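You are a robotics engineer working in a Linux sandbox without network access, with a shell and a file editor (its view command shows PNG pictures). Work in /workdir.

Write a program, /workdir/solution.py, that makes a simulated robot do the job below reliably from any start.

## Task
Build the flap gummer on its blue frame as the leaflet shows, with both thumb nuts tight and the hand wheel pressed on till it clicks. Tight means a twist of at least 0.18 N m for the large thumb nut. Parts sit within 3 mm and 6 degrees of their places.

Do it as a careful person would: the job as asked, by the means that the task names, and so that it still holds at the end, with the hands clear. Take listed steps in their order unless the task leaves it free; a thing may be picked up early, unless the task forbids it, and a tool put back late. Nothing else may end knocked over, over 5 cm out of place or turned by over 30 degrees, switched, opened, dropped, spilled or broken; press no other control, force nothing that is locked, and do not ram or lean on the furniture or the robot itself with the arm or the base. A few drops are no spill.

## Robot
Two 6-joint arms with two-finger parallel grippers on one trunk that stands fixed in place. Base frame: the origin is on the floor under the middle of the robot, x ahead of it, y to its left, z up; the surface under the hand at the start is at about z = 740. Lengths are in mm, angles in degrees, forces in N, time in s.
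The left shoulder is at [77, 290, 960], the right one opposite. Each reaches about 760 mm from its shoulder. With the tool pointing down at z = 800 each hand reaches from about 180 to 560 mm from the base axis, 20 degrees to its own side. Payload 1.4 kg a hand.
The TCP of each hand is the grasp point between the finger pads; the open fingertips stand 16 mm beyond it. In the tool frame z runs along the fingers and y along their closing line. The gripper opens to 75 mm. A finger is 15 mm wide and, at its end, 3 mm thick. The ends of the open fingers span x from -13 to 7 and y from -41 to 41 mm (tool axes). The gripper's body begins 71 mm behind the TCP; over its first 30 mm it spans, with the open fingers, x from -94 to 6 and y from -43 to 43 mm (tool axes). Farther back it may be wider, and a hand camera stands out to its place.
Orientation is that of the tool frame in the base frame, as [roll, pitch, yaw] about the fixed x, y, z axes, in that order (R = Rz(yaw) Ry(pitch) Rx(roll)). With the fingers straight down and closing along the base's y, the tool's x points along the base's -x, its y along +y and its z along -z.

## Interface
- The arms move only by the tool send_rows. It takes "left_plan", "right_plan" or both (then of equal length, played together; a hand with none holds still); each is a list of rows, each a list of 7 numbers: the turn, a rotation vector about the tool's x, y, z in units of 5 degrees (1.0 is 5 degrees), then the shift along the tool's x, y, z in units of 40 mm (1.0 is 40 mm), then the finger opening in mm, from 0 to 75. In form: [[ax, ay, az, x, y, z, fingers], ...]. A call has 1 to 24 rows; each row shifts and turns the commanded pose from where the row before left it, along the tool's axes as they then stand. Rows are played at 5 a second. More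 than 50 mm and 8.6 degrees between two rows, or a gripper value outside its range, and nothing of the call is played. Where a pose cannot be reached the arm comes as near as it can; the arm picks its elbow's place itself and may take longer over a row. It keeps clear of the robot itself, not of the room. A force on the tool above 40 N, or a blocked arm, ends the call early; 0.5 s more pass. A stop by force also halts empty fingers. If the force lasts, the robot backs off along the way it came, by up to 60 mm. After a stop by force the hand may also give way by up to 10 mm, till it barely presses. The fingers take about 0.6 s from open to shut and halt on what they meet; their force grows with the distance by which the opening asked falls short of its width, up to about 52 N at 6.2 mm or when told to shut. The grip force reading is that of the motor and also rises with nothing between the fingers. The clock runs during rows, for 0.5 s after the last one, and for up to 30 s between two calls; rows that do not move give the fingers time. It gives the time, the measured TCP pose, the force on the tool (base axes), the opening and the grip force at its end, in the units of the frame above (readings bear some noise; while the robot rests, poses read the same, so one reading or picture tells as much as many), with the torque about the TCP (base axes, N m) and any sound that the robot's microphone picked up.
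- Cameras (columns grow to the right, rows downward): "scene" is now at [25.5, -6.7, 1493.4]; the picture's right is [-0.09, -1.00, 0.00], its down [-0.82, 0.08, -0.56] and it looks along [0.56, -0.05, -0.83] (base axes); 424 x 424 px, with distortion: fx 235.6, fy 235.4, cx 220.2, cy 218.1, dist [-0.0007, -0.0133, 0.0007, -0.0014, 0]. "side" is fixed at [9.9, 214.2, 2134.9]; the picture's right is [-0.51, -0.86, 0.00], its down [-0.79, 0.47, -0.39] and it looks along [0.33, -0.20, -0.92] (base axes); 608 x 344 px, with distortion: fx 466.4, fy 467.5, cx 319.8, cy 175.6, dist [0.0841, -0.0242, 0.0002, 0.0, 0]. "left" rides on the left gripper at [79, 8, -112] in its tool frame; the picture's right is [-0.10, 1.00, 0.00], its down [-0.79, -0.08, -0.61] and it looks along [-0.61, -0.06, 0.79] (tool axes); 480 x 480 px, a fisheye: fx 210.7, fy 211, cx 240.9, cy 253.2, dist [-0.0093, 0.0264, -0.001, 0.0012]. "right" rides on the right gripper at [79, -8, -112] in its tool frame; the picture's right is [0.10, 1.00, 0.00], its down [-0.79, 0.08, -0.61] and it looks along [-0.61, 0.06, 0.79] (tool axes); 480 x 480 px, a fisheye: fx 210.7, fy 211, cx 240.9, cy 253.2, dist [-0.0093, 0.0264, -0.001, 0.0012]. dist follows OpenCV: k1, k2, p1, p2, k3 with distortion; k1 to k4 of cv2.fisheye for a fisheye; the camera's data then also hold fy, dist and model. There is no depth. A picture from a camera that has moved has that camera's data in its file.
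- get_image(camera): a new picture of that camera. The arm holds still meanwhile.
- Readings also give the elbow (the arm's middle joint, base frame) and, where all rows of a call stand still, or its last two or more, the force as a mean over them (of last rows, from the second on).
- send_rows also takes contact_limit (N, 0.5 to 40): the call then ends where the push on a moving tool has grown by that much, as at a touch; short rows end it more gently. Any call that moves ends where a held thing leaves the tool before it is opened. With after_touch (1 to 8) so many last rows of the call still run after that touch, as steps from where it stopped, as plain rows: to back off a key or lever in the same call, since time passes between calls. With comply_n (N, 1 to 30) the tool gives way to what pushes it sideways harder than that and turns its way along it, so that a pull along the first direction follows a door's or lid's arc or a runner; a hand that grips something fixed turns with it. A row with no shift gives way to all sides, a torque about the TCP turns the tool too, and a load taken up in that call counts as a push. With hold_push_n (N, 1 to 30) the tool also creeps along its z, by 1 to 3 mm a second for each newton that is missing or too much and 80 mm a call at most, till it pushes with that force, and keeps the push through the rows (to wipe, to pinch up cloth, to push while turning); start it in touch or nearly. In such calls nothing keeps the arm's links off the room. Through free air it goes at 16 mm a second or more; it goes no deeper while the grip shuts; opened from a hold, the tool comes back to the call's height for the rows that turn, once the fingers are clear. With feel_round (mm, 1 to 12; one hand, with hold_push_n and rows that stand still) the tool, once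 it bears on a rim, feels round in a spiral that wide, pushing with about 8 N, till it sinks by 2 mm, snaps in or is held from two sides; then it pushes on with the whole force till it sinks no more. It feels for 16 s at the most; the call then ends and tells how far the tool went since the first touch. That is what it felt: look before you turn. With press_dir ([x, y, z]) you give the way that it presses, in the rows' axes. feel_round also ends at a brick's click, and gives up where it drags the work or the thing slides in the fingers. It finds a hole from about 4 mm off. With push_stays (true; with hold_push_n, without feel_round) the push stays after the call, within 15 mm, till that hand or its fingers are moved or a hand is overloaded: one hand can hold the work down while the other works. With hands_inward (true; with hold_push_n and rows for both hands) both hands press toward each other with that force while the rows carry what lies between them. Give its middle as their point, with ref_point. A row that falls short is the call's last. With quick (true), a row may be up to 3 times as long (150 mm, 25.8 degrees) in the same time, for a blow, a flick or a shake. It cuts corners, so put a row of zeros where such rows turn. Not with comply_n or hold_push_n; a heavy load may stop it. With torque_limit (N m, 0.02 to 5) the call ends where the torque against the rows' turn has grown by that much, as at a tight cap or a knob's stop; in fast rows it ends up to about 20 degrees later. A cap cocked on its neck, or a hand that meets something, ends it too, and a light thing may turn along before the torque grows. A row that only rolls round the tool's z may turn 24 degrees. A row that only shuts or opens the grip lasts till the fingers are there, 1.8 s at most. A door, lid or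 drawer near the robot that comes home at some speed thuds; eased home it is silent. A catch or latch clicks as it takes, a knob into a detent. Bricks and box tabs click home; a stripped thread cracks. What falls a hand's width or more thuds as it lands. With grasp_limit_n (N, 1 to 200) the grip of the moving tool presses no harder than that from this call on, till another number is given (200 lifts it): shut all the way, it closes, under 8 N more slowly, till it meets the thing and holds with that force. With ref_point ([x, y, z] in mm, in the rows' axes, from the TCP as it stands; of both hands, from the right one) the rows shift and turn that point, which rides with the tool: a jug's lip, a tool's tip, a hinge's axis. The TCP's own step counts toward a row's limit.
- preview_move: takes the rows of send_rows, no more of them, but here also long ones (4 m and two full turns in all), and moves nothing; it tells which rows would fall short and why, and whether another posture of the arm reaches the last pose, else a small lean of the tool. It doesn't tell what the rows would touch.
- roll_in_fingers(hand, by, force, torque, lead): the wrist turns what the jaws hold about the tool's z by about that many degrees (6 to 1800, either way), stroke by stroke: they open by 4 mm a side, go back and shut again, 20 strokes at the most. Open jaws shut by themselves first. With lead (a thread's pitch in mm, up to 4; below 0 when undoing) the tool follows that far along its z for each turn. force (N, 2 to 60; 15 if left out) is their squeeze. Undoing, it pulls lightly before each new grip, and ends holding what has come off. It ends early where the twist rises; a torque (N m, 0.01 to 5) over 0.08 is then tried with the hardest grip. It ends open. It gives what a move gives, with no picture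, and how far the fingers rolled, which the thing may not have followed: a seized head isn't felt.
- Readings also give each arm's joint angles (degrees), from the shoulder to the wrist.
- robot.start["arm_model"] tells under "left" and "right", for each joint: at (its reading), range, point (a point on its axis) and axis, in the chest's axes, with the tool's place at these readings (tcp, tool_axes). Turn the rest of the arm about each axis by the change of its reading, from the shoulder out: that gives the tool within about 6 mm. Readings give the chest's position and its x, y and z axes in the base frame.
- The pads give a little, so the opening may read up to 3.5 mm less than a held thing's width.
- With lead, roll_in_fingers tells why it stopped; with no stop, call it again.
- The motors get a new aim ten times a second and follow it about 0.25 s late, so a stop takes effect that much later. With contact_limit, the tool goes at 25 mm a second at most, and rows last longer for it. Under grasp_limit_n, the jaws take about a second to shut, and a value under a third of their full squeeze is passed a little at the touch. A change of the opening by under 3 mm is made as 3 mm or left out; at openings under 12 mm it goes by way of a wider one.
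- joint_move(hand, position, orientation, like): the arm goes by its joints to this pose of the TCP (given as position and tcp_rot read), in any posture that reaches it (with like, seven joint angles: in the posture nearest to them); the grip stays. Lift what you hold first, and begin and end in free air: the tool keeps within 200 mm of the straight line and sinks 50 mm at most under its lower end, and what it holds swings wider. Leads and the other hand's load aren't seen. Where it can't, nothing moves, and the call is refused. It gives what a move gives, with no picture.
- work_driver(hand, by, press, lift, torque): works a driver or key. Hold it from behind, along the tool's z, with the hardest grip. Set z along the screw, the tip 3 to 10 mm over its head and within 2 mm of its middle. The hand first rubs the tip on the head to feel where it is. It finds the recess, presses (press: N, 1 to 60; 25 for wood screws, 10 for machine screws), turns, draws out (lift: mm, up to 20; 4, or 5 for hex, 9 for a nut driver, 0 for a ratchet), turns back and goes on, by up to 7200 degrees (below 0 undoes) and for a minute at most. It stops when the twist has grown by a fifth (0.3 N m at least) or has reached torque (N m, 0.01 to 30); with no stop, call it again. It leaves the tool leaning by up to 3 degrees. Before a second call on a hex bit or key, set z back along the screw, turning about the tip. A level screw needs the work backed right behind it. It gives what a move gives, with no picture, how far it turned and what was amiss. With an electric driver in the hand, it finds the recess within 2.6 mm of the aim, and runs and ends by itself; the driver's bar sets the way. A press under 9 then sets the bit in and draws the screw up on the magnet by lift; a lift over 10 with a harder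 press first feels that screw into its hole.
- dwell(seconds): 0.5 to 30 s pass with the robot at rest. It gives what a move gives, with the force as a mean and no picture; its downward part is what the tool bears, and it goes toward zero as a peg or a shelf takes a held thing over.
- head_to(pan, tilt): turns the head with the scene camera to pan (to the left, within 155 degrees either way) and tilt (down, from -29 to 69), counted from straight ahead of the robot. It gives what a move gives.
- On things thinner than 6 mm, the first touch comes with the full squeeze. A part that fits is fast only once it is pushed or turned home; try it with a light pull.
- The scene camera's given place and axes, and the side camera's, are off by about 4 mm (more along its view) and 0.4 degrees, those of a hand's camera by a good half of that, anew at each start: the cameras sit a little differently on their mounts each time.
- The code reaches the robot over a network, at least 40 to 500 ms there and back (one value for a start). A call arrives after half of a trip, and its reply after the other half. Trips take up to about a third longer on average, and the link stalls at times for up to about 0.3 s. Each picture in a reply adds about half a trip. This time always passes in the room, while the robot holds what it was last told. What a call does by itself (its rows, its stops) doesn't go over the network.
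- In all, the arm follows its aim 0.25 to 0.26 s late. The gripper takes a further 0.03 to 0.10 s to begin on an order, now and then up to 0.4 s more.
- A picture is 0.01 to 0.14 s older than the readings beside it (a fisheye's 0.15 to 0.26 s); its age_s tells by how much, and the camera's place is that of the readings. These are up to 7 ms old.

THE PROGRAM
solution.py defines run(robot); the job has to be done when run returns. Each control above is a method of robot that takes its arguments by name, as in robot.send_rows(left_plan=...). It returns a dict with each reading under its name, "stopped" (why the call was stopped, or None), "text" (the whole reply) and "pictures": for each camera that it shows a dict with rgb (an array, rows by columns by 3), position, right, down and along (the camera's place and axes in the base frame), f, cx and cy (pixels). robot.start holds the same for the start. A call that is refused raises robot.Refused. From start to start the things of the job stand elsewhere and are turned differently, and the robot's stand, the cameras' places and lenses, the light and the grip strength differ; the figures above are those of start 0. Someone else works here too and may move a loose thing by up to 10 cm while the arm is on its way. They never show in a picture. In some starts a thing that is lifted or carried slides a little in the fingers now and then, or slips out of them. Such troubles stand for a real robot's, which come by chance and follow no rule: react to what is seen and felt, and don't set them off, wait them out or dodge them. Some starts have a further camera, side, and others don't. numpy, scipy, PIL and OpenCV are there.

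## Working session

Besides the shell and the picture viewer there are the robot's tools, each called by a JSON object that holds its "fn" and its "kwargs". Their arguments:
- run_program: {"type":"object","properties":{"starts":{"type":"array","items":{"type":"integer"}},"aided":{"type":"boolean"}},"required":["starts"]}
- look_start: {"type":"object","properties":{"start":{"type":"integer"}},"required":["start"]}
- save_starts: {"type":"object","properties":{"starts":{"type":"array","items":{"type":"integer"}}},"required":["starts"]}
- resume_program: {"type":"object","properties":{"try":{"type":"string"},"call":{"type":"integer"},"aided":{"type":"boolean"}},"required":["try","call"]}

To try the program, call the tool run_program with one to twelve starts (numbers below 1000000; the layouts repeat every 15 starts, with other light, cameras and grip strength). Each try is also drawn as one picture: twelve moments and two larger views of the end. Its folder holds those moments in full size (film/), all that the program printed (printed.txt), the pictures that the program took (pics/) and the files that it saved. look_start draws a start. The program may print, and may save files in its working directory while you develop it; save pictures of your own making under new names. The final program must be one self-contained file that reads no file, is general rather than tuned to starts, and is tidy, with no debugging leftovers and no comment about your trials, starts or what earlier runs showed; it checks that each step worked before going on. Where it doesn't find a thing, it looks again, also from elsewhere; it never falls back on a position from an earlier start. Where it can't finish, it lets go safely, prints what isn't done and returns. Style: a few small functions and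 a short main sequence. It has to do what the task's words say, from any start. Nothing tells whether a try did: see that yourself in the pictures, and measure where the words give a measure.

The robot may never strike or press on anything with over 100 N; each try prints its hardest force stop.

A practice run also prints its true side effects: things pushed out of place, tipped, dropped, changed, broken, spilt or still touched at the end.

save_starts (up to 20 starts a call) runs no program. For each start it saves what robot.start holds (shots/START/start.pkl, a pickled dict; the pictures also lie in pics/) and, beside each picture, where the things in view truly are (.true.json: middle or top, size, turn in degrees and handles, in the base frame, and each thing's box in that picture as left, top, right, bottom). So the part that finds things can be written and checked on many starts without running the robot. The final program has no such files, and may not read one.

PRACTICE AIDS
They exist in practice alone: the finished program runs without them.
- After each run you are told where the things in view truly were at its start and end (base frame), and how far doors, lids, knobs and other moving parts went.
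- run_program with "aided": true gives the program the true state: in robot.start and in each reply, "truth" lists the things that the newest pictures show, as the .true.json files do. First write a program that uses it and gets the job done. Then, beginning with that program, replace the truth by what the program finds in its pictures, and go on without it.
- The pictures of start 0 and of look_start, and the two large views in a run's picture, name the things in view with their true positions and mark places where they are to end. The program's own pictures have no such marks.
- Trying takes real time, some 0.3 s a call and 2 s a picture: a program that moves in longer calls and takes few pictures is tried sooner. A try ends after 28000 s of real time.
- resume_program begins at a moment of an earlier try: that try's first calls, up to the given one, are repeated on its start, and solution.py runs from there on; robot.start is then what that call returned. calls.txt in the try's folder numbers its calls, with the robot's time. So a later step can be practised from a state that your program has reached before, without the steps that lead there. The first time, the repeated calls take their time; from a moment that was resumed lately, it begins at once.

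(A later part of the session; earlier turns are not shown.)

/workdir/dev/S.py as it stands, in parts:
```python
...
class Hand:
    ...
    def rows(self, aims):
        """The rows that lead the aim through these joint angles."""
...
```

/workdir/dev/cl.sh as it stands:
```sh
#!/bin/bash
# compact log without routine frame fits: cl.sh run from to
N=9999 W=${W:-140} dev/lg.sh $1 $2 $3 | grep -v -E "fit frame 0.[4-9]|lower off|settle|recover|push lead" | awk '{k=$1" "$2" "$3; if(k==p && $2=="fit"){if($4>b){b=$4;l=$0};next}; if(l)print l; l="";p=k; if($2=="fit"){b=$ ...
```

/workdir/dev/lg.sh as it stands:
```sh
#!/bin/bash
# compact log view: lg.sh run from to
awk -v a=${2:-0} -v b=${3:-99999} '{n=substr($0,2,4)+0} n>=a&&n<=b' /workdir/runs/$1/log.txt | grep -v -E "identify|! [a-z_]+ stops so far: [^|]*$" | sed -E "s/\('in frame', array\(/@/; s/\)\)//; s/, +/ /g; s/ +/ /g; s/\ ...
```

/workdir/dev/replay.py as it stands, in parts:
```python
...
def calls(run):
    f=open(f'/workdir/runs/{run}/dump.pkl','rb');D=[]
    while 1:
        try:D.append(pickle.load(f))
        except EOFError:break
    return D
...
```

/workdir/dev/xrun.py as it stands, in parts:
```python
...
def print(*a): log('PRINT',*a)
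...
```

```bash
cd /workdir; cat src/d_arm.py; cat dev/raw.py
```

```text
# ---------------------------------------------------------------- arms

LOWEST = np.array([-145, -88, -72, -178, -80, -118.0])
HIGHEST = np.array([145, 118, 85, -2, 80, 118.0])
UPPER_ARM, FOREARM, WRIST, TOOL = np.array([(0, 0, 264), (245, 0, 60), (0, 0, -74), (-44, 0, -166.3)])
# For each joint: its stiffness in N mm a degree, the middle and half the width of the band of aims in which friction
# holds it, by how much it scatters in a small step, and by how many rows it trails the shoulder.
STIFFNESS = np.array([1400, 1400, 1400, 175, 175, 175])
SAG, SLACK = np.array([0, -.3, -.15, 0, 0, 0]), np.array([.33, 1.5, .85, 1.1, 1.1, .8])
SCATTER, LAG = np.array([.07, .25, .25, .14, .1, .12]), np.array([0, 0, 0, .6, .6, .6])


def links(side, joints):
    """The poses of elbow, wrist and tool for the joint angles of the left (side 1) or right (-1) arm."""
    swing, shoulder, elbow, pitch, roll, spin = np.moveaxis(joints, -1, 0)
    elbow = (shift(60, 300 * side, 960) @ pose(about("z", swing)) @ pose(about("y", shoulder), (20, 0, 0))
             @ pose(about("y", elbow), UPPER_ARM))
    wrist = elbow @ pose(about("y", pitch), FOREARM)
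    return elbow, wrist, wrist @ pose(about("x", roll) @ about("z", spin), WRIST) @ pose(DOWN, TOOL)


def inverse(side, tool):
    """The joint angles for one or many poses of the tool; out of reach, the elbow's goes beyond its range."""
    rotation = tool[..., :3, :3] @ DOWN
    x, y, z = np.moveaxis(tool[..., :3, 3] - rotation @ TOOL - [60, 300 * side, 960], -1, 0)
    swing = np.arctan2(y, x)
    cos, sin = np.cos(swing)[..., None], np.sin(swing)[..., None]
    ahead, aside = cos * rotation[..., 0, :] + sin * rotation[..., 1, :], cos * rotation[..., 1, :] - sin * rotation[..., 0, :]
    pitch = np.arctan2(ahead[..., 2], rotation[..., 2, 2])
    x, z, upper, fore = np.hypot(x, y) - 20 + 74 * np.sin(pitch), z + 74 * np.cos(pitch), norm(UPPER_ARM), norm(FOREARM)
    bend = np.arccos(np.clip((x * x + z * z - upper ** 2 - fore ** 2) / (2 * upper * fore), -1, 1))
    shoulder = np.arctan2(x, z) - np.arctan2(fore * np.sin(bend), upper + fore * np.cos(bend))
    elbow = bend - np.arctan2(FOREARM[0], FOREARM[2])
    return np.degrees(np.stack([swing, shoulder, elbow, pitch - shoulder - elbow, -np.arcsin(aside[..., 2].clip(-1, 1)),
                                np.arctan2(aside[..., 0], aside[..., 1])], -1))


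class Hand:
    """One arm with its gripper and camera. It is steered by its joint angles, which are soft and stick."""

    def __init__(self, robot, name):
        self.robot, self.name, self.side = robot, name, 1 if name == "left" else -1
        self.shoulder = np.array([60, 300 * self.side, 960])
        self.offsets, self.sag, self.slack = np.zeros(6), SAG, SLACK
        self.lead, self.opening, self.squeeze, self.held, self.heard = np.zeros(6), 75.0, FIRM, None, ""
        self.read(robot.start)
        self.aim = self.joints
        camera = robot.start["pictures"][name]
        axes = turn(rotvec(np.transpose([camera["right"], camera["down"], camera["along"]])))
        self.mount = inv(self.pose) @ pose(axes, camera["position"])

    def read(self, reply):
        name, side = self.name, self.side
        rough = np.delete(reply[name + "_joint angles"], 2) * [-side, 1, 1, 1, side, side] - [0, 0, 90, 90, 90 * side, 0]
        rotation = Rotation.from_euler("xyz", reply[name + "_tcp_rot"], degrees=True).as_matrix()
        self.joints = np.clip(inverse(side, pose(rotation, reply[name + "_position"])), rough - .1, rough + .1)
        self.gap, self.reply = reply[name + "_width"], reply
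        self.heard += "".join(row for row in reply["text"].splitlines() if "heard" in row)

    def tool_at(self, joints):
        return links(self.side, joints + self.offsets)[2]

    @property
    def pose(self):
        return self.tool_at(self.joints)

    @property
    def eye(self):
        return (self.pose @ self.mount)[:3, 3]

    @property
    def gripping(self):
        return self.gap > 1.2 and self.reply[self.name + "_grip_force"] > 4

    def joints_for(self, tool):
        return inverse(self.side, tool) - self.offsets

    def margin(self, tool, which=slice(6)):
        """How far the joints stay from the ends of their ranges at these poses; the elbow's counts less."""
        joints, highest = self.joints_for(tool), HIGHEST - [0, 0, 0, 1 + max(self.offsets[3], 0), 0, 0]
        return (np.minimum(joints - LOWEST, highest - joints) * [1, 1, .5, 1, 1, 1])[..., which].min(-1)

    def nearest(self, tool):
        """The joint angles for a pose, which is leant outward as far as the reach demands."""
        axis = unit(np.cross(tool[:3, 3] - self.shoulder, UP))
        leant = pose(turn(np.outer(np.arange(0, 60, .5), axis)) @ tool[:3, :3], tool[:3, 3])
        return np.clip(self.joints_for(leant[np.minimum(self.margin(leant, slice(1, 4)), 1).argmax()]), LOWEST, HIGHEST)

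    def hull(self, joints, gap):
        """Points on fingers, gripper and forearm."""
        elbow, wrist, tool = links(self.side, joints + self.offsets)
        under = [(x, y, z) for x, z in ((40, -35), (100, 15), (160, 25), (220, 20)) for y in (-25, 25)]
        motors = np.mgrid[-32:106:15.2, -35:36:14, -108:-39:34].reshape(3, -1).T
        front = np.vstack([finger_points(round(gap)), HOUSING])
        return np.concatenate([carry(tool, front), carry(elbow, under), carry(wrist, motors)], -2)

    def slopes(self, joints, place):
        """How the tool turns, and how a place on it shifts, for a degree of each joint."""
        tools = self.tool_at(joints + np.eye(7, 6, -1) / 100)
        marks = tools @ inv(tools[0]) @ shift(*place)
        return difference(marks[0], marks[1:]) * 100

    def look(self):
        return View(self.robot.get_image(camera=self.name)["pictures"][self.name], self)

    def jump(self, joints):
        """Goes by the joints; afterwards the aim is known for certain."""
        goal = links(self.side, joints)[2]
        angles = Rotation.from_matrix(goal[:3, :3]).as_euler("xyz", degrees=True)
        with contextlib.suppress(self.robot.Refused):
            self.read(self.robot.joint_move(hand=self.name, position=goal[:3, 3].tolist(), orientation=angles.tolist()))
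        self.aim = joints

    def rows(self, aims):
        """The rows that lead the aim through these joint angles."""
        rows = []
        for aim in np.clip(aims, LOWEST, HIGHEST):
            for count in itertools.count(1):
                poses = links(self.side, np.linspace(self.aim, aim, count + 1))[2]
                steps = difference(poses[:-1], poses[1:])
                if norm(steps[:, :3]).max() < 8.4 and norm(steps[:, 3:]).max() < 48:
                    break
            rows += [[*step.tolist(), float(self.opening)] for step in steps / [5, 5, 5, 40, 40, 40]]
            self.aim = aim
        return rows

    def play(self, aims, again=True):
        rows = self.rows(aims)
        for first in range(0, len(rows), 24):
            self.read(self.robot.send_rows(grasp_limit_n=self.squeeze, **{self.name + "_plan": rows[first:first + 24]}))
            if self.reply["stopped"] or "out of reach" in self.reply["text"]:
                reason = self.reply["stopped"] or "out of reach"
                self.jump(self.joints)
                if again and ("left the tool" in reason or "reach" in reason) and (self.gripping or not self.held):
                    return self.play(aims[norm(np.array(aims) - self.aim).argmin():], False)
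                raise Trouble(f"the {self.name} arm was stopped: {reason}")

    def give(self, joints, place, force, torque=(0, 0, 0)):
        """By how much the joints give way when the tool exerts a force at a place, and a torque in N mm."""
        slopes = self.slopes(joints, place)
        return (np.degrees(slopes[:, 3:]) @ force + slopes[:, :3] @ torque) / STIFFNESS

    def bias(self, joints):
        """By how much the aim has to lead the joints to bear the arm and what it holds, and to push as intended."""
        if not self.held:
            return self.sag + self.lead
        place = (self.tool_at(joints) @ self.held.local)[:3, 3]
        return self.sag + self.lead + self.give(joints, place, UP * KINDS[self.held.kind].weight)

    def follow(self, path, free=True):
        """Drags the joints through these angles, then lets them rest in the middle of their friction. In free air,
        what they fall short by corrects the idea of that friction."""
        aims, start, stuck, way = [], self.joints, self.joints, np.zeros(6)
        for goal, speed in zip(path, np.gradient([start, *path, path[-1]], axis=0)[1:]):
            moving = np.abs(goal - stuck) > .08
            way, stuck = np.where(moving, np.sign(goal - stuck), way), np.where(moving, goal, stuck)
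            rest = stuck + self.bias(stuck)
            aims.append(rest + way * self.slack + LAG * speed)
        self.play([*aims, *[rest + way * self.slack] * 2, rest])
        if free:
            short = np.clip(way * (stuck - self.joints), -.8, .8)
            short = np.where(np.abs(self.joints - start) < .1, np.maximum(short, .3 * SLACK * np.abs(way)), short)
            self.slack = np.clip(self.slack + .4 * short, .7 * SLACK, 1.8 * SLACK)
            self.sag = np.clip(self.sag + .3 * short * way, SAG - SLACK, SAG + SLACK)

    def glide(self, path, pace=1.0, free=True):
        """Follows a path of joint angles with a soft start and stop; pace 1 is about 170 mm a second."""
        path = np.vstack([self.joints, *path])
        tools = self.tool_at(path)
        steps = difference(tools[:-1], tools[1:])
        gone = np.cumsum([0, *np.maximum(norm(steps[:, :3]) / 6.5, norm(steps[:, 3:]) / 34) + 1e-6]) / pace
        count = int(gone[-1] + min(4, 1 + 2 * gone[-1]))
        speeds = np.minimum(np.minimum(np.arange(count), np.arange(count)[::-1]) + .7, 3.5)
        times = np.cumsum(speeds) / speeds.sum() * gone[-1]
        self.follow(np.transpose([np.interp(times, gone, angles) for angles in path.T]), free)

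    def way(self, start, goal):
        return [self.nearest(tool) for tool in line(start, goal)]

    def move(self, goal, pace=1.0, free=True):
        self.glide(self.way(self.pose, goal), pace, free)

    def grip(self, opening, squeeze=FIRM):
        """Moves the fingers. A stop as they shut is only the knock of the first touch."""
        rows, self.opening, self.squeeze = 3 + int(abs(opening - self.gap) / 25), opening, squeeze
        with contextlib.suppress(Trouble) if opening == 0 else contextlib.nullcontext():
            self.play([self.joints + self.bias(self.joints)] * rows)
        for _ in range(3):
            if opening == 0 and self.reply[self.name + "_grip_force"] < .6 * min(squeeze, 40):
                self.play([self.aim] * 4)

    def settle(self, goal, place, spread, dip=False, tries=6):
        """Brings the tool to a pose with as few joints as will do. spread: the turns and the shifts at a place
        that are tolerable. With dip the shoulder only keeps the height, and the goal is reached later by that joint alone."""
        level = carry(self.pose @ inv(goal), place)[0, 2]
        for _ in range(tries):
            here = carry(self.pose @ inv(goal), place)[0]
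            error = np.r_[rotvec(goal @ inv(self.pose)), place - here] / spread
            slopes, choices = self.slopes(self.joints, here) / spread, []
            for moved in itertools.product((0, 1), (1,) if dip else (0, 1), *[(0, 1)] * 4):
                step = np.linalg.lstsq(slopes.T * moved, error, rcond=None)[0]
                noise = SCATTER * norm(slopes) * moved * [1, not dip, 1, 1, 1, 1]
                choices.append((norm(error - step @ slopes) ** 2 + noise @ noise + .2 * sum(moved), step))
            step = min(choices, key=lambda choice: choice[0])[1] * [1, not dip, 1, 1, 1, 1]
            if np.abs(step).max() < .08 or choices[0][0] < 1.2:
                return
            rises = slopes[:, 5] * spread[5]
            if dip and abs(drift := here[2] + step @ rises - level) > 4:
                step[1] = -drift / rises[1]
            self.follow([self.joints + step + np.sign(step.round(3)) * .05])

    def dip(self, place, depth):
        """Lowers a place on the tool by the shoulder alone, which keeps the other joints' errors out of it."""
        angle = -depth / self.slopes(self.joints, place)[1, 5]
        self.glide([self.joints + np.eye(6)[1] * angle], .1, False)
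# raw.py RUN hand from to : joint readings per call
from show import *
np.set_printoptions(precision=1,suppress=True,linewidth=200)
run,name,a,b=sys.argv[1],sys.argv[2],int(sys.argv[3]),int(sys.argv[4]);side=1 if name=='left' else -1
for d in calls(run):
    if d[0]=='call' and a<=d[1]<=b and name+'_position' in d[4] and d[2]!='get_image':
        r=d[4];q=np.delete(r[name + "_joint angles"], 2) * [-side, 1, 1, 1, side, side] - [0, 0, 90, 90, 90 * side, 0];rows=d[3].get(name+'_plan')
        print(d[1],d[2][:4],len(rows) if rows else '','q',q,'p',np.array(r[name+'_position']),'w',r[name+'_width'],'F',r[name+'_force'],(r['stopped'] or '')[:14])
```

```bash
cd /workdir; ./py dev/raw.py 027_start105 right 548 590 | cut -c1-200; sed -n '548,590p' runs/027_start105/calls.txt | cut -c1-150
```

```text
548 send  q [-60.4 -25.4  14.7  -9.6  -0.1   0.2] p [ 147.8 -455.4 1062.4] w 25.2 F [0.8, 0.3, 0.0] 
549 send  q [-60.4 -25.4  14.7  -9.6  -0.1   0.2] p [ 147.9 -455.4 1062.4] w 25.2 F [-1.1, 0.4, -0.3] 
550 send  q [-60.4 -25.4  14.7  -9.6  -0.1   0.2] p [ 147.8 -455.4 1062.4] w 25.2 F [0.1, -0.5, -0.5] 
551 join  q [-60.4 -25.4  14.7  -9.6  -0.1   0.2] p [ 147.8 -455.4 1062.4] w 25.2 F [-1.6, 0.4, 0.4] 
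552 send 24 q [ 11.3  53.6 -58.9 -53.1   1.9 -95.6] p [ 713.8 -118.4 1077.2] w 75.1 F [-1.5, -0.7, 0.0] 
553 send 16 q [  20.3   71.6  -48.   -74.2    1.6 -104.9] p [710.7  -9.2 857. ] w 75.1 F [-5.3, -1.9, 0.3] 
554 join  q [  20.3   71.6  -48.   -74.2    1.6 -104.9] p [710.7  -9.1 857.3] w 75.1 F [-3.0, -1.7, -0.1] 
556 send 6 q [  20.2   71.6  -48.   -74.2    1.6 -104.9] p [710.8 -10.  857.4] w 0.0 F [-5.3, -0.9, -0.1] 
557 send 9 q [  20.4   73.9  -46.8  -77.5    1.4 -105.4] p [709.8  -8.6 831.2] w 0.0 F [-6.9, -3.1, -0.3] 
558 send 9 q [  20.8   76.9  -48.7  -80.     0.8 -105.4] p [714.1  -3.3 817.7] w 0.0 F [4.7, 2.2, -0.2] 
559 send 9 q [  20.9   80.5  -49.5  -81.6    0.8 -105.5] p [711.1  -4.1 785.6] w 0.0 F [-0.3, -0.4, 0.5] 
560 send 11 q [  20.9   80.8  -49.4  -81.7    0.8 -105.5] p [710.3  -4.  781.4] w 0.0 F [3.3, 1.3, 0.5] 
561 send 10 q [  20.9   74.8  -34.2  -88.6    1.4 -105. ] p [683.8 -12.2 764. ] w 0.0 F [0.4, 0.6, 2.6] 
562 send 9 q [  20.9   71.4  -24.2  -97.9    1.2 -105.2] p [672.4 -16.4 762.6] w 0.0 F [0.1, 0.1, 4.0] 
563 send 11 q [  20.6   67.2  -14.5 -103.5    1.3 -105.2] p [654.9 -27.7 762. ] w 0.0 F [-1.0, -1.1, 5.3] 
564 send 4 q [  20.7   67.1  -14.6 -103.8    1.3 -105.2] p [655.4 -25.5 764.6] w 0.0 F [-0.7, -0.5, 1.9] 
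565 send 3 q [  20.8   67.1  -14.6 -103.8    1.3 -105.2] p [655.1 -24.5 764.9] w 0.0 F [-1.4, -0.4, -0.8] 
566 send 3 q [  20.8   67.1  -14.6 -103.8    1.3 -105.2] p [655.1 -24.1 765. ] w 0.0 F [-1.8, -1.1, 0.3] 
567 send 4 q [  20.8   67.1  -14.7 -103.8    1.3 -105.2] p [655.1 -24.1 765. ] w 0.0 F [-1.2, -0.8, 0.7] 
568 send 4 q [  20.8   67.1  -14.7 -103.8    1.3 -105.2] p [655.2 -24.1 765.1] w 0.0 F [-1.0, -0.5, -0.8] 
569 send 4 q [  20.8   67.1  -14.7 -103.8    1.3 -105.2] p [655.2 -24.  765.2] w 0.0 F [-0.8, -0.6, 0.1] 
570 send 9 q [  20.8   60.5  -13.   -97.2    1.3 -105.2] p [650.8 -26.6 804.1] w 0.0 F [-0.7, -0.4, -0.7] 
571 send 6 q [  20.8   60.5  -13.   -97.1    1.3 -105.2] p [650.4 -26.6 803.2] w 0.0 F [-0.6, -0.4, -0.6] 
573 send 24 q [ 23.5  77.6 -61.  -72.1  -2.8   2. ] p [707.8 -28.2 831.6] w 0.0 F [-4.7, -1.8, 0.1] 
574 send 1 q [ 23.5  77.3 -58.3 -73.3  -2.6   1.9] p [704.  -30.7 819.2] w 0.0 F [0.8, 0.1, -0.5] 
575 join  q [ 23.4  77.4 -58.5 -73.2  -2.6   1.9] p [704.3 -31.  819.2] w 0.0 F [-4.7, -1.8, -1.0] 
577 send 6 q [ 23.4  77.5 -60.4 -72.2  -2.6   1.9] p [707.6 -30.2 829.2] w 0.0 F [-2.4, -0.6, 0.1] 
578 send 3 q [ 23.3  77.6 -62.1 -70.9  -2.6   1.9] p [708.9 -30.3 836.1] w 0.0 F [3.1, 1.2, 0.5] 
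579 send 3 q [ 23.3  78.3 -66.1 -68.6  -2.6   1.9] p [712.5 -29.  851.5] w 0.0 F [-6.5, -3.1, 0.4] 
580 send 4 q [ 23.3  78.3 -66.1 -68.6  -2.6   1.9] p [712.4 -29.1 851.4] w 0.0 F [-6.8, -1.4, 0.1] 
581 send 4 q [ 23.3  78.3 -66.2 -68.6  -2.6   1.9] p [712.4 -29.1 851.4] w 0.0 F [-6.8, -2.5, 1.4] 
582 send 4 q [ 23.3  78.3 -66.2 -68.6  -2.6   1.9] p [712.5 -29.1 851.4] w 0.0 F [-6.5, -2.6, 0.3] 
583 send 9 q [ 23.3  73.4 -62.5 -66.9  -2.6   2. ] p [706.1 -31.3 877.6] w 0.0 F [5.7, 2.5, -1.4] 
584 send 12 q [ 14.8  42.1 -20.9 -60.   18.   23.9] p [ 597.3 -122.7  912.5] w 0.0 F [1.7, 0.5, -1.7] 
585 join  q [ 14.8  42.2 -20.9 -60.   18.   23.9] p [ 597.3 -122.3  912.5] w 0.0 F [-1.9, 0.1, -2.0] 
587 send 13 q [ 31.7  42.1 -21.7 -60.4 -21.4 -19.6] p [566.1 -41.8 920.5] w 0.0 F [3.3, 3.2, 0.4] 
588 join  q [ 31.7  42.1 -21.7 -60.4 -21.3 -19.6] p [566.1 -41.8 920.5] w 0.0 F [2.5, 2.2, -0.1] 
590 send 24 q [-35.6  -5.5  -8.8 -13.   -5.4  -4.6] p [ 287.5 -477.8 1108.2] w 0.0 F [2.3, -1.6, 2.3] 
548 1047.4 s send_rows
549 1053.4 s send_rows
550 1057.4 s send_rows
551 1058.2 s joint_move
552 1063.8 s send_rows
553 1067.5 s send_rows
554 1068.3 s joint_move
555 1068.4 s get_image
556 1070.2 s send_rows
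557 1072.6 s send_rows
558 1074.9 s send_rows
559 1077.5 s send_rows
560 1080.3 s send_rows
561 1082.8 s send_rows
562 1085.2 s send_rows
563 1088.0 s send_rows
564 1089.4 s send_rows
565 1090.5 s send_rows
566 1091.7 s send_rows
567 1093.1 s send_rows
568 1094.4 s send_rows
569 1095.8 s send_rows
570 1098.2 s send_rows
571 1100.1 s send_rows
572 1100.1 s get_image
573 1106.0 s send_rows
574 1107.1 s send_rows
575 1107.9 s joint_move
576 1107.9 s get_image
577 1109.8 s send_rows
578 1110.9 s send_rows
579 1112.1 s send_rows
580 1113.4 s send_rows
581 1114.8 s send_rows
582 1116.2 s send_rows
583 1118.7 s send_rows
584 1121.7 s send_rows
585 1122.5 s joint_move
586 1122.6 s get_image
587 1125.8 s send_rows
588 1126.5 s joint_move
589 1126.6 s get_image
590 1136.2 s send_rows
```

```bash
cd /workdir; cat > /tmp/g.py <<'E'
from show import *
run,name,a,b=sys.argv[1],sys.argv[2],int(sys.argv[3]),int(sys.argv[4])
prev=None
for d in calls(run):
    if d[0]=='call' and a<=d[1]<=b and name+'_position' in d[4] and d[2]=='send_rows':
        r=d[4];rows=d[3].get(name+'_plan')
        s=(rows[-1][6] if rows else None,d[3].get('grasp_limit_n'),r[name+'_width'])
        if s!=prev: print(d[1],r['time'],len(rows) if rows else '',s,r[name+'_grip_force'])
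        prev=s
E
./py /tmp/g.py 027_start105 right 548 1000 | head -50; grep -n -E '^\[ *(56[0-9]|57[0-9]) ' runs/027_start105/log.txt | cut -c1-250
```

```text
548 1047.4  (None, 200, 25.2) 0.1
552 1063.8 24 (75.0, 200, 75.1) 0.0
556 1070.2 6 (0.0, 200, 0.0) 38.1
565 1090.5 3 (20.0, 200, 0.0) 0.1
566 1091.7 3 (0.0, 200, 0.0) 0.0
571 1100.1 6 (75.0, 200, 0.0) 0.1
578 1110.9 3 (20.0, 200, 0.0) 0.1
579 1112.1 3 (0.0, 200, 0.0) 0.0
593 1143.5  (None, 200, 0.0) 0.0
617 1177.3  (None, 200, 0.4) 0.2
623 1186.8  (None, 200, 0.7) 0.0
626 1191.9  (None, 200, 0.0) 40.0
632 1206.3 18 (75.0, 200, 74.7) 0.0
671 1300.3  (None, 200, 74.7) 0.0
742 1418.6 19 (75.0, 200, 74.7) 0.1
781 1511.7  (None, 200, 74.7) 0.2
803 1549.9 24 (75.0, 200, 74.7) 0.1
813 1571.2  (None, 200, 74.7) 0.0
860 1650.1 22 (75.0, 200, 74.7) 0.1
899 1741.5  (None, 200, 74.7) 0.0
951 1835.4 24 (75.0, 200, 74.7) 0.1
955 1841.6 10 (58.0, 200, 57.7) 0.0
960 1849.0 5 (0.0, 200, 21.1) 52.4
968 1863.3 3 (43.0, 200, 42.9) 0.1
969 1865.6 9 (43.0, 200, 43.3) 0.0
973 1880.0  (None, 200, 43.3) 0.0
444:[ 560 1080.3]    dip 14.0 went 4.2 F [3.3, 1.3, 0.5]
445:[ 561 1082.8]    push lead [-0.   2.3  1.6  6.4 -0.4  1. ] short [-0.1 -1.2 -0.1 -1.  -0.5 -0.4] off [  2.4  -0.1  -0.4  -2.6 -18.2   5.7] gap 0.0 F [0.4, 0.6, 2.6] [0.03, -0.07, 0.03]
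446:[ 562 1085.2]    push lead [-0.   2.3  1.6  6.4 -0.4  1. ] short [-0.4 -0.5  0.3  0.6 -0.1 -0.2] off [-0.2  0.5 -0.5  4.4 -2.3  1.7] gap 0.0 F [0.1, 0.1, 4.0] [-0.01, -0.11, 0.05]
447:[ 563 1088.0]    push lead [-0.   2.3  1.6  6.4 -0.4  1. ] short [-0.2 -0.3 -0.1  0.9 -0.1 -0.1] off [-0.4  0.4 -0.2  2.  -0.9  0.9] gap 0.0 F [-1.0, -1.1, 5.3] [0.01, -0.11, 0.01]
448:[ 564 1089.4]    grip 0/200 -> 0.0 37.7 z 28.3 F [-0.7, -0.5, 1.9]
449:[ 565 1090.5]    grip 20/200 -> 0.0 0.1 z 28.5 F [-1.4, -0.4, -0.8]
450:[ 569 1095.8]    grip 0/200 -> 0.0 0.1 z 28.9 F [-0.8, -0.6, 0.1]
451:[ 571 1100.1]    grip 75/200 -> 0.0 0.1 z 67.1 F [-0.6, -0.4, -0.6]
452:[ 572 1100.1]    fit block 0.51 moved [ 0.  -1.6 -1.1 -3.1 49.3 -0.4] z -0.4 
453:[ 572 1100.1] draw_nearer  
454:[ 572 1100.1] plan block 49.1 r w20.6 t56 c0 [718. -21.]>[ 436. -396.] q[  4.  45.  15. -53. -57. -95.] || r w20.6 t20 c0 [ 436. -396.]>[435.  66.] q[ 55.  56. -32. -29. -22. 105.] 
455:[ 576 1107.9]    fit block 0.13 moved [  0.4   0.4  -1.7 -37.6  95.2   5.9] z 4.5 
456:[ 576 1107.9] pick TROUBLE the block is not where it was
457:[ 576 1107.9] PRINT Trying again, since the block is not where it was.
458:[ 577 1109.8]    grip 75/200 -> 0.0 0.0 z 90.6 F [-2.4, -0.6, 0.1]
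459:[ 578 1110.9]    grip 20/200 -> 0.0 0.1 z 98.5 F [3.1, 1.2, 0.5]
```

```bash
cd /workdir; N=60 W=200 dev/cl.sh 027_start107 640 760; N=30 W=200 dev/cl.sh 027_start107 1030 1100; grep -n "heard" runs/027_start107/log.txt | cut -c1-100
```

```text
640 grip 0/200 -> 0.0 40.6 z 100.3 F [-4.8 1.3 -0.3]
644 dip 14.0 went 13.5 F [-3.7 1.7 -0.2]
648 grip 0/200 -> 0.0 40.3 z 26.3 F [-3.1 0.6 1.3]
649 grip 20/200 -> 19.9 0.1 z 33.0 F [1.7 -0.4 0.6]
651 grip 75/200 -> 75.0 0.1 z 69.9 F [1.0 -0.4 -0.3]
652 fit cap 0.70 moved [-0.3 0.2 0.8 -3.5 -2.2 1.9] z 1.9 
652 draw_nearer 
652 plan cap 23.9 r w22 t45 c0 [658 -541]>[356 -580] q[-28 45 10 -61 -46 -91] || r w57.8 t0 c0 [356 -580]>[350 -79] q[44 29 3 -38 -1 52] 
655 fit cap 0.75 moved [-0.1 0.1 0 0.3 -1 -0.3] z 1.5 
657 fit cap 0.73 moved [-0.1 0.2 0.2 0.9 -0.1 -0.3] z 1.2 
660 dip 13.1 went 3.1 F [-4.4 1.2 2.5]
660 along sight -0.2
661 grip 0/200 -> 20.9 54.0 z 19.0 F [-1.1 0.0 1.3]
662 pick True 
663 ! send_rows stopped in row 14: the held thing left the tool; 
664 PRINT Trying again since the right arm was stopped: stopped in row 14: the held thing left the tool; 
665 grip 0/200 -> 0.0 41.3 z 92.2 F [-0.2 0.3 0.0]
666 grip 20/200 -> 20.0 0.0 z 92.3 F [-0.9 0.4 -0.4]
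673 search 20 missing ['cap'] offsets [-1.4 -0.5 0.5 1.4 1.3 1.6] [-1.8 0.3 0.1 5.2 1 0.8] 
1045 survey 20 missing ['cap'] offsets [-0.6 -0.2 0.3 1.5 0.9 0.7] [-1.8 0.3 0 5.2 1 0.8] cpu38
1045 GAVE UP 9 the cap is not to be found
1045 CHECKPOINT 10
1045 plan buffer 12.0 r w18 t0 c0 [281 -626]>[344 -258] q[10 17 20 -42 -1 -4] 
1045 plan buffer 12.0 r w18 t0 c0 [315 -512]>[344 -258] q[10 17 20 -42 -1 -4] 
1051 fit buffer 0.85 moved [-0.2 0.2 0 -1 1.5 1.8] z 1.8 
1053 fit buffer 0.82 moved [-0.3 0.3 0 0.2 -1.1 0.1] z 1.9 
1057 dip 14.1 went 4.9 F [-2.3 3.1 3.8]
1057 along sight -0.5
1059 grip 0/11 -> 15.9 7.1 z 20.2 F [-1.5 0.6 0.0]
1060 pick True 
1063 fit buffer 0.60 moved [0.1 0.3 0 -0.9 0 -0] @[0.4 -0.7 0.1 -88.3 37.1 168.9] 
1065 fit buffer 0.61 moved [-0.1 0 0 0 0.1 0] @[0 -0.1 -0.1 -88.9 34.5 146] 
1068 dip 19.8 went 19.3 F [-1.5 0.0 -1.0]
1068 enter 
1069 sink True 
1070 grip 0/11 -> 17.1 12.9 z 137.3 F [-1.5 0.6 1.2]
1071 grip 39/200 -> 39.0 0.0 z 137.5 F [0.8 -0.5 0.7]
1073 fit buffer 0.65 moved [0 0 0 0.4 0.9 -0.4] @[0 0 0 -89.1 35 116.8] 
1073 see_mounted [0 0 0 0.3 0.9 -0.4] 
1073 mount 
1073 CHECKPOINT 11
1073 plan buffer 8.8 r w18 t10 c0 [315 -512]>[328 -81] q[53 20 17 -42 -11 88] 
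1076 fit buffer 0.82 moved [0.1 0 0 -2.1 1.7 1] z 1.0 
1078 fit buffer 0.78 moved [0.3 0.2 0 0.4 -0.4 0.1] z 1.1 
1081 dip 12.7 went 3.2 F [-1.8 -0.7 4.4]
1081 along sight -0.6
1083 grip 0/11 -> 14.8 9.0 z 20.5 F [0.6 -0.9 0.3]
1084 pick True 
1088 fit buffer 0.71 moved [-0.1 -0.1 0 -0.5 0.3 -0] @[-0.4 -0.8 -0.1 91.2 34.5 169.5] 
1194:[1376 3171.2]    ! send_rows heard: snap
```

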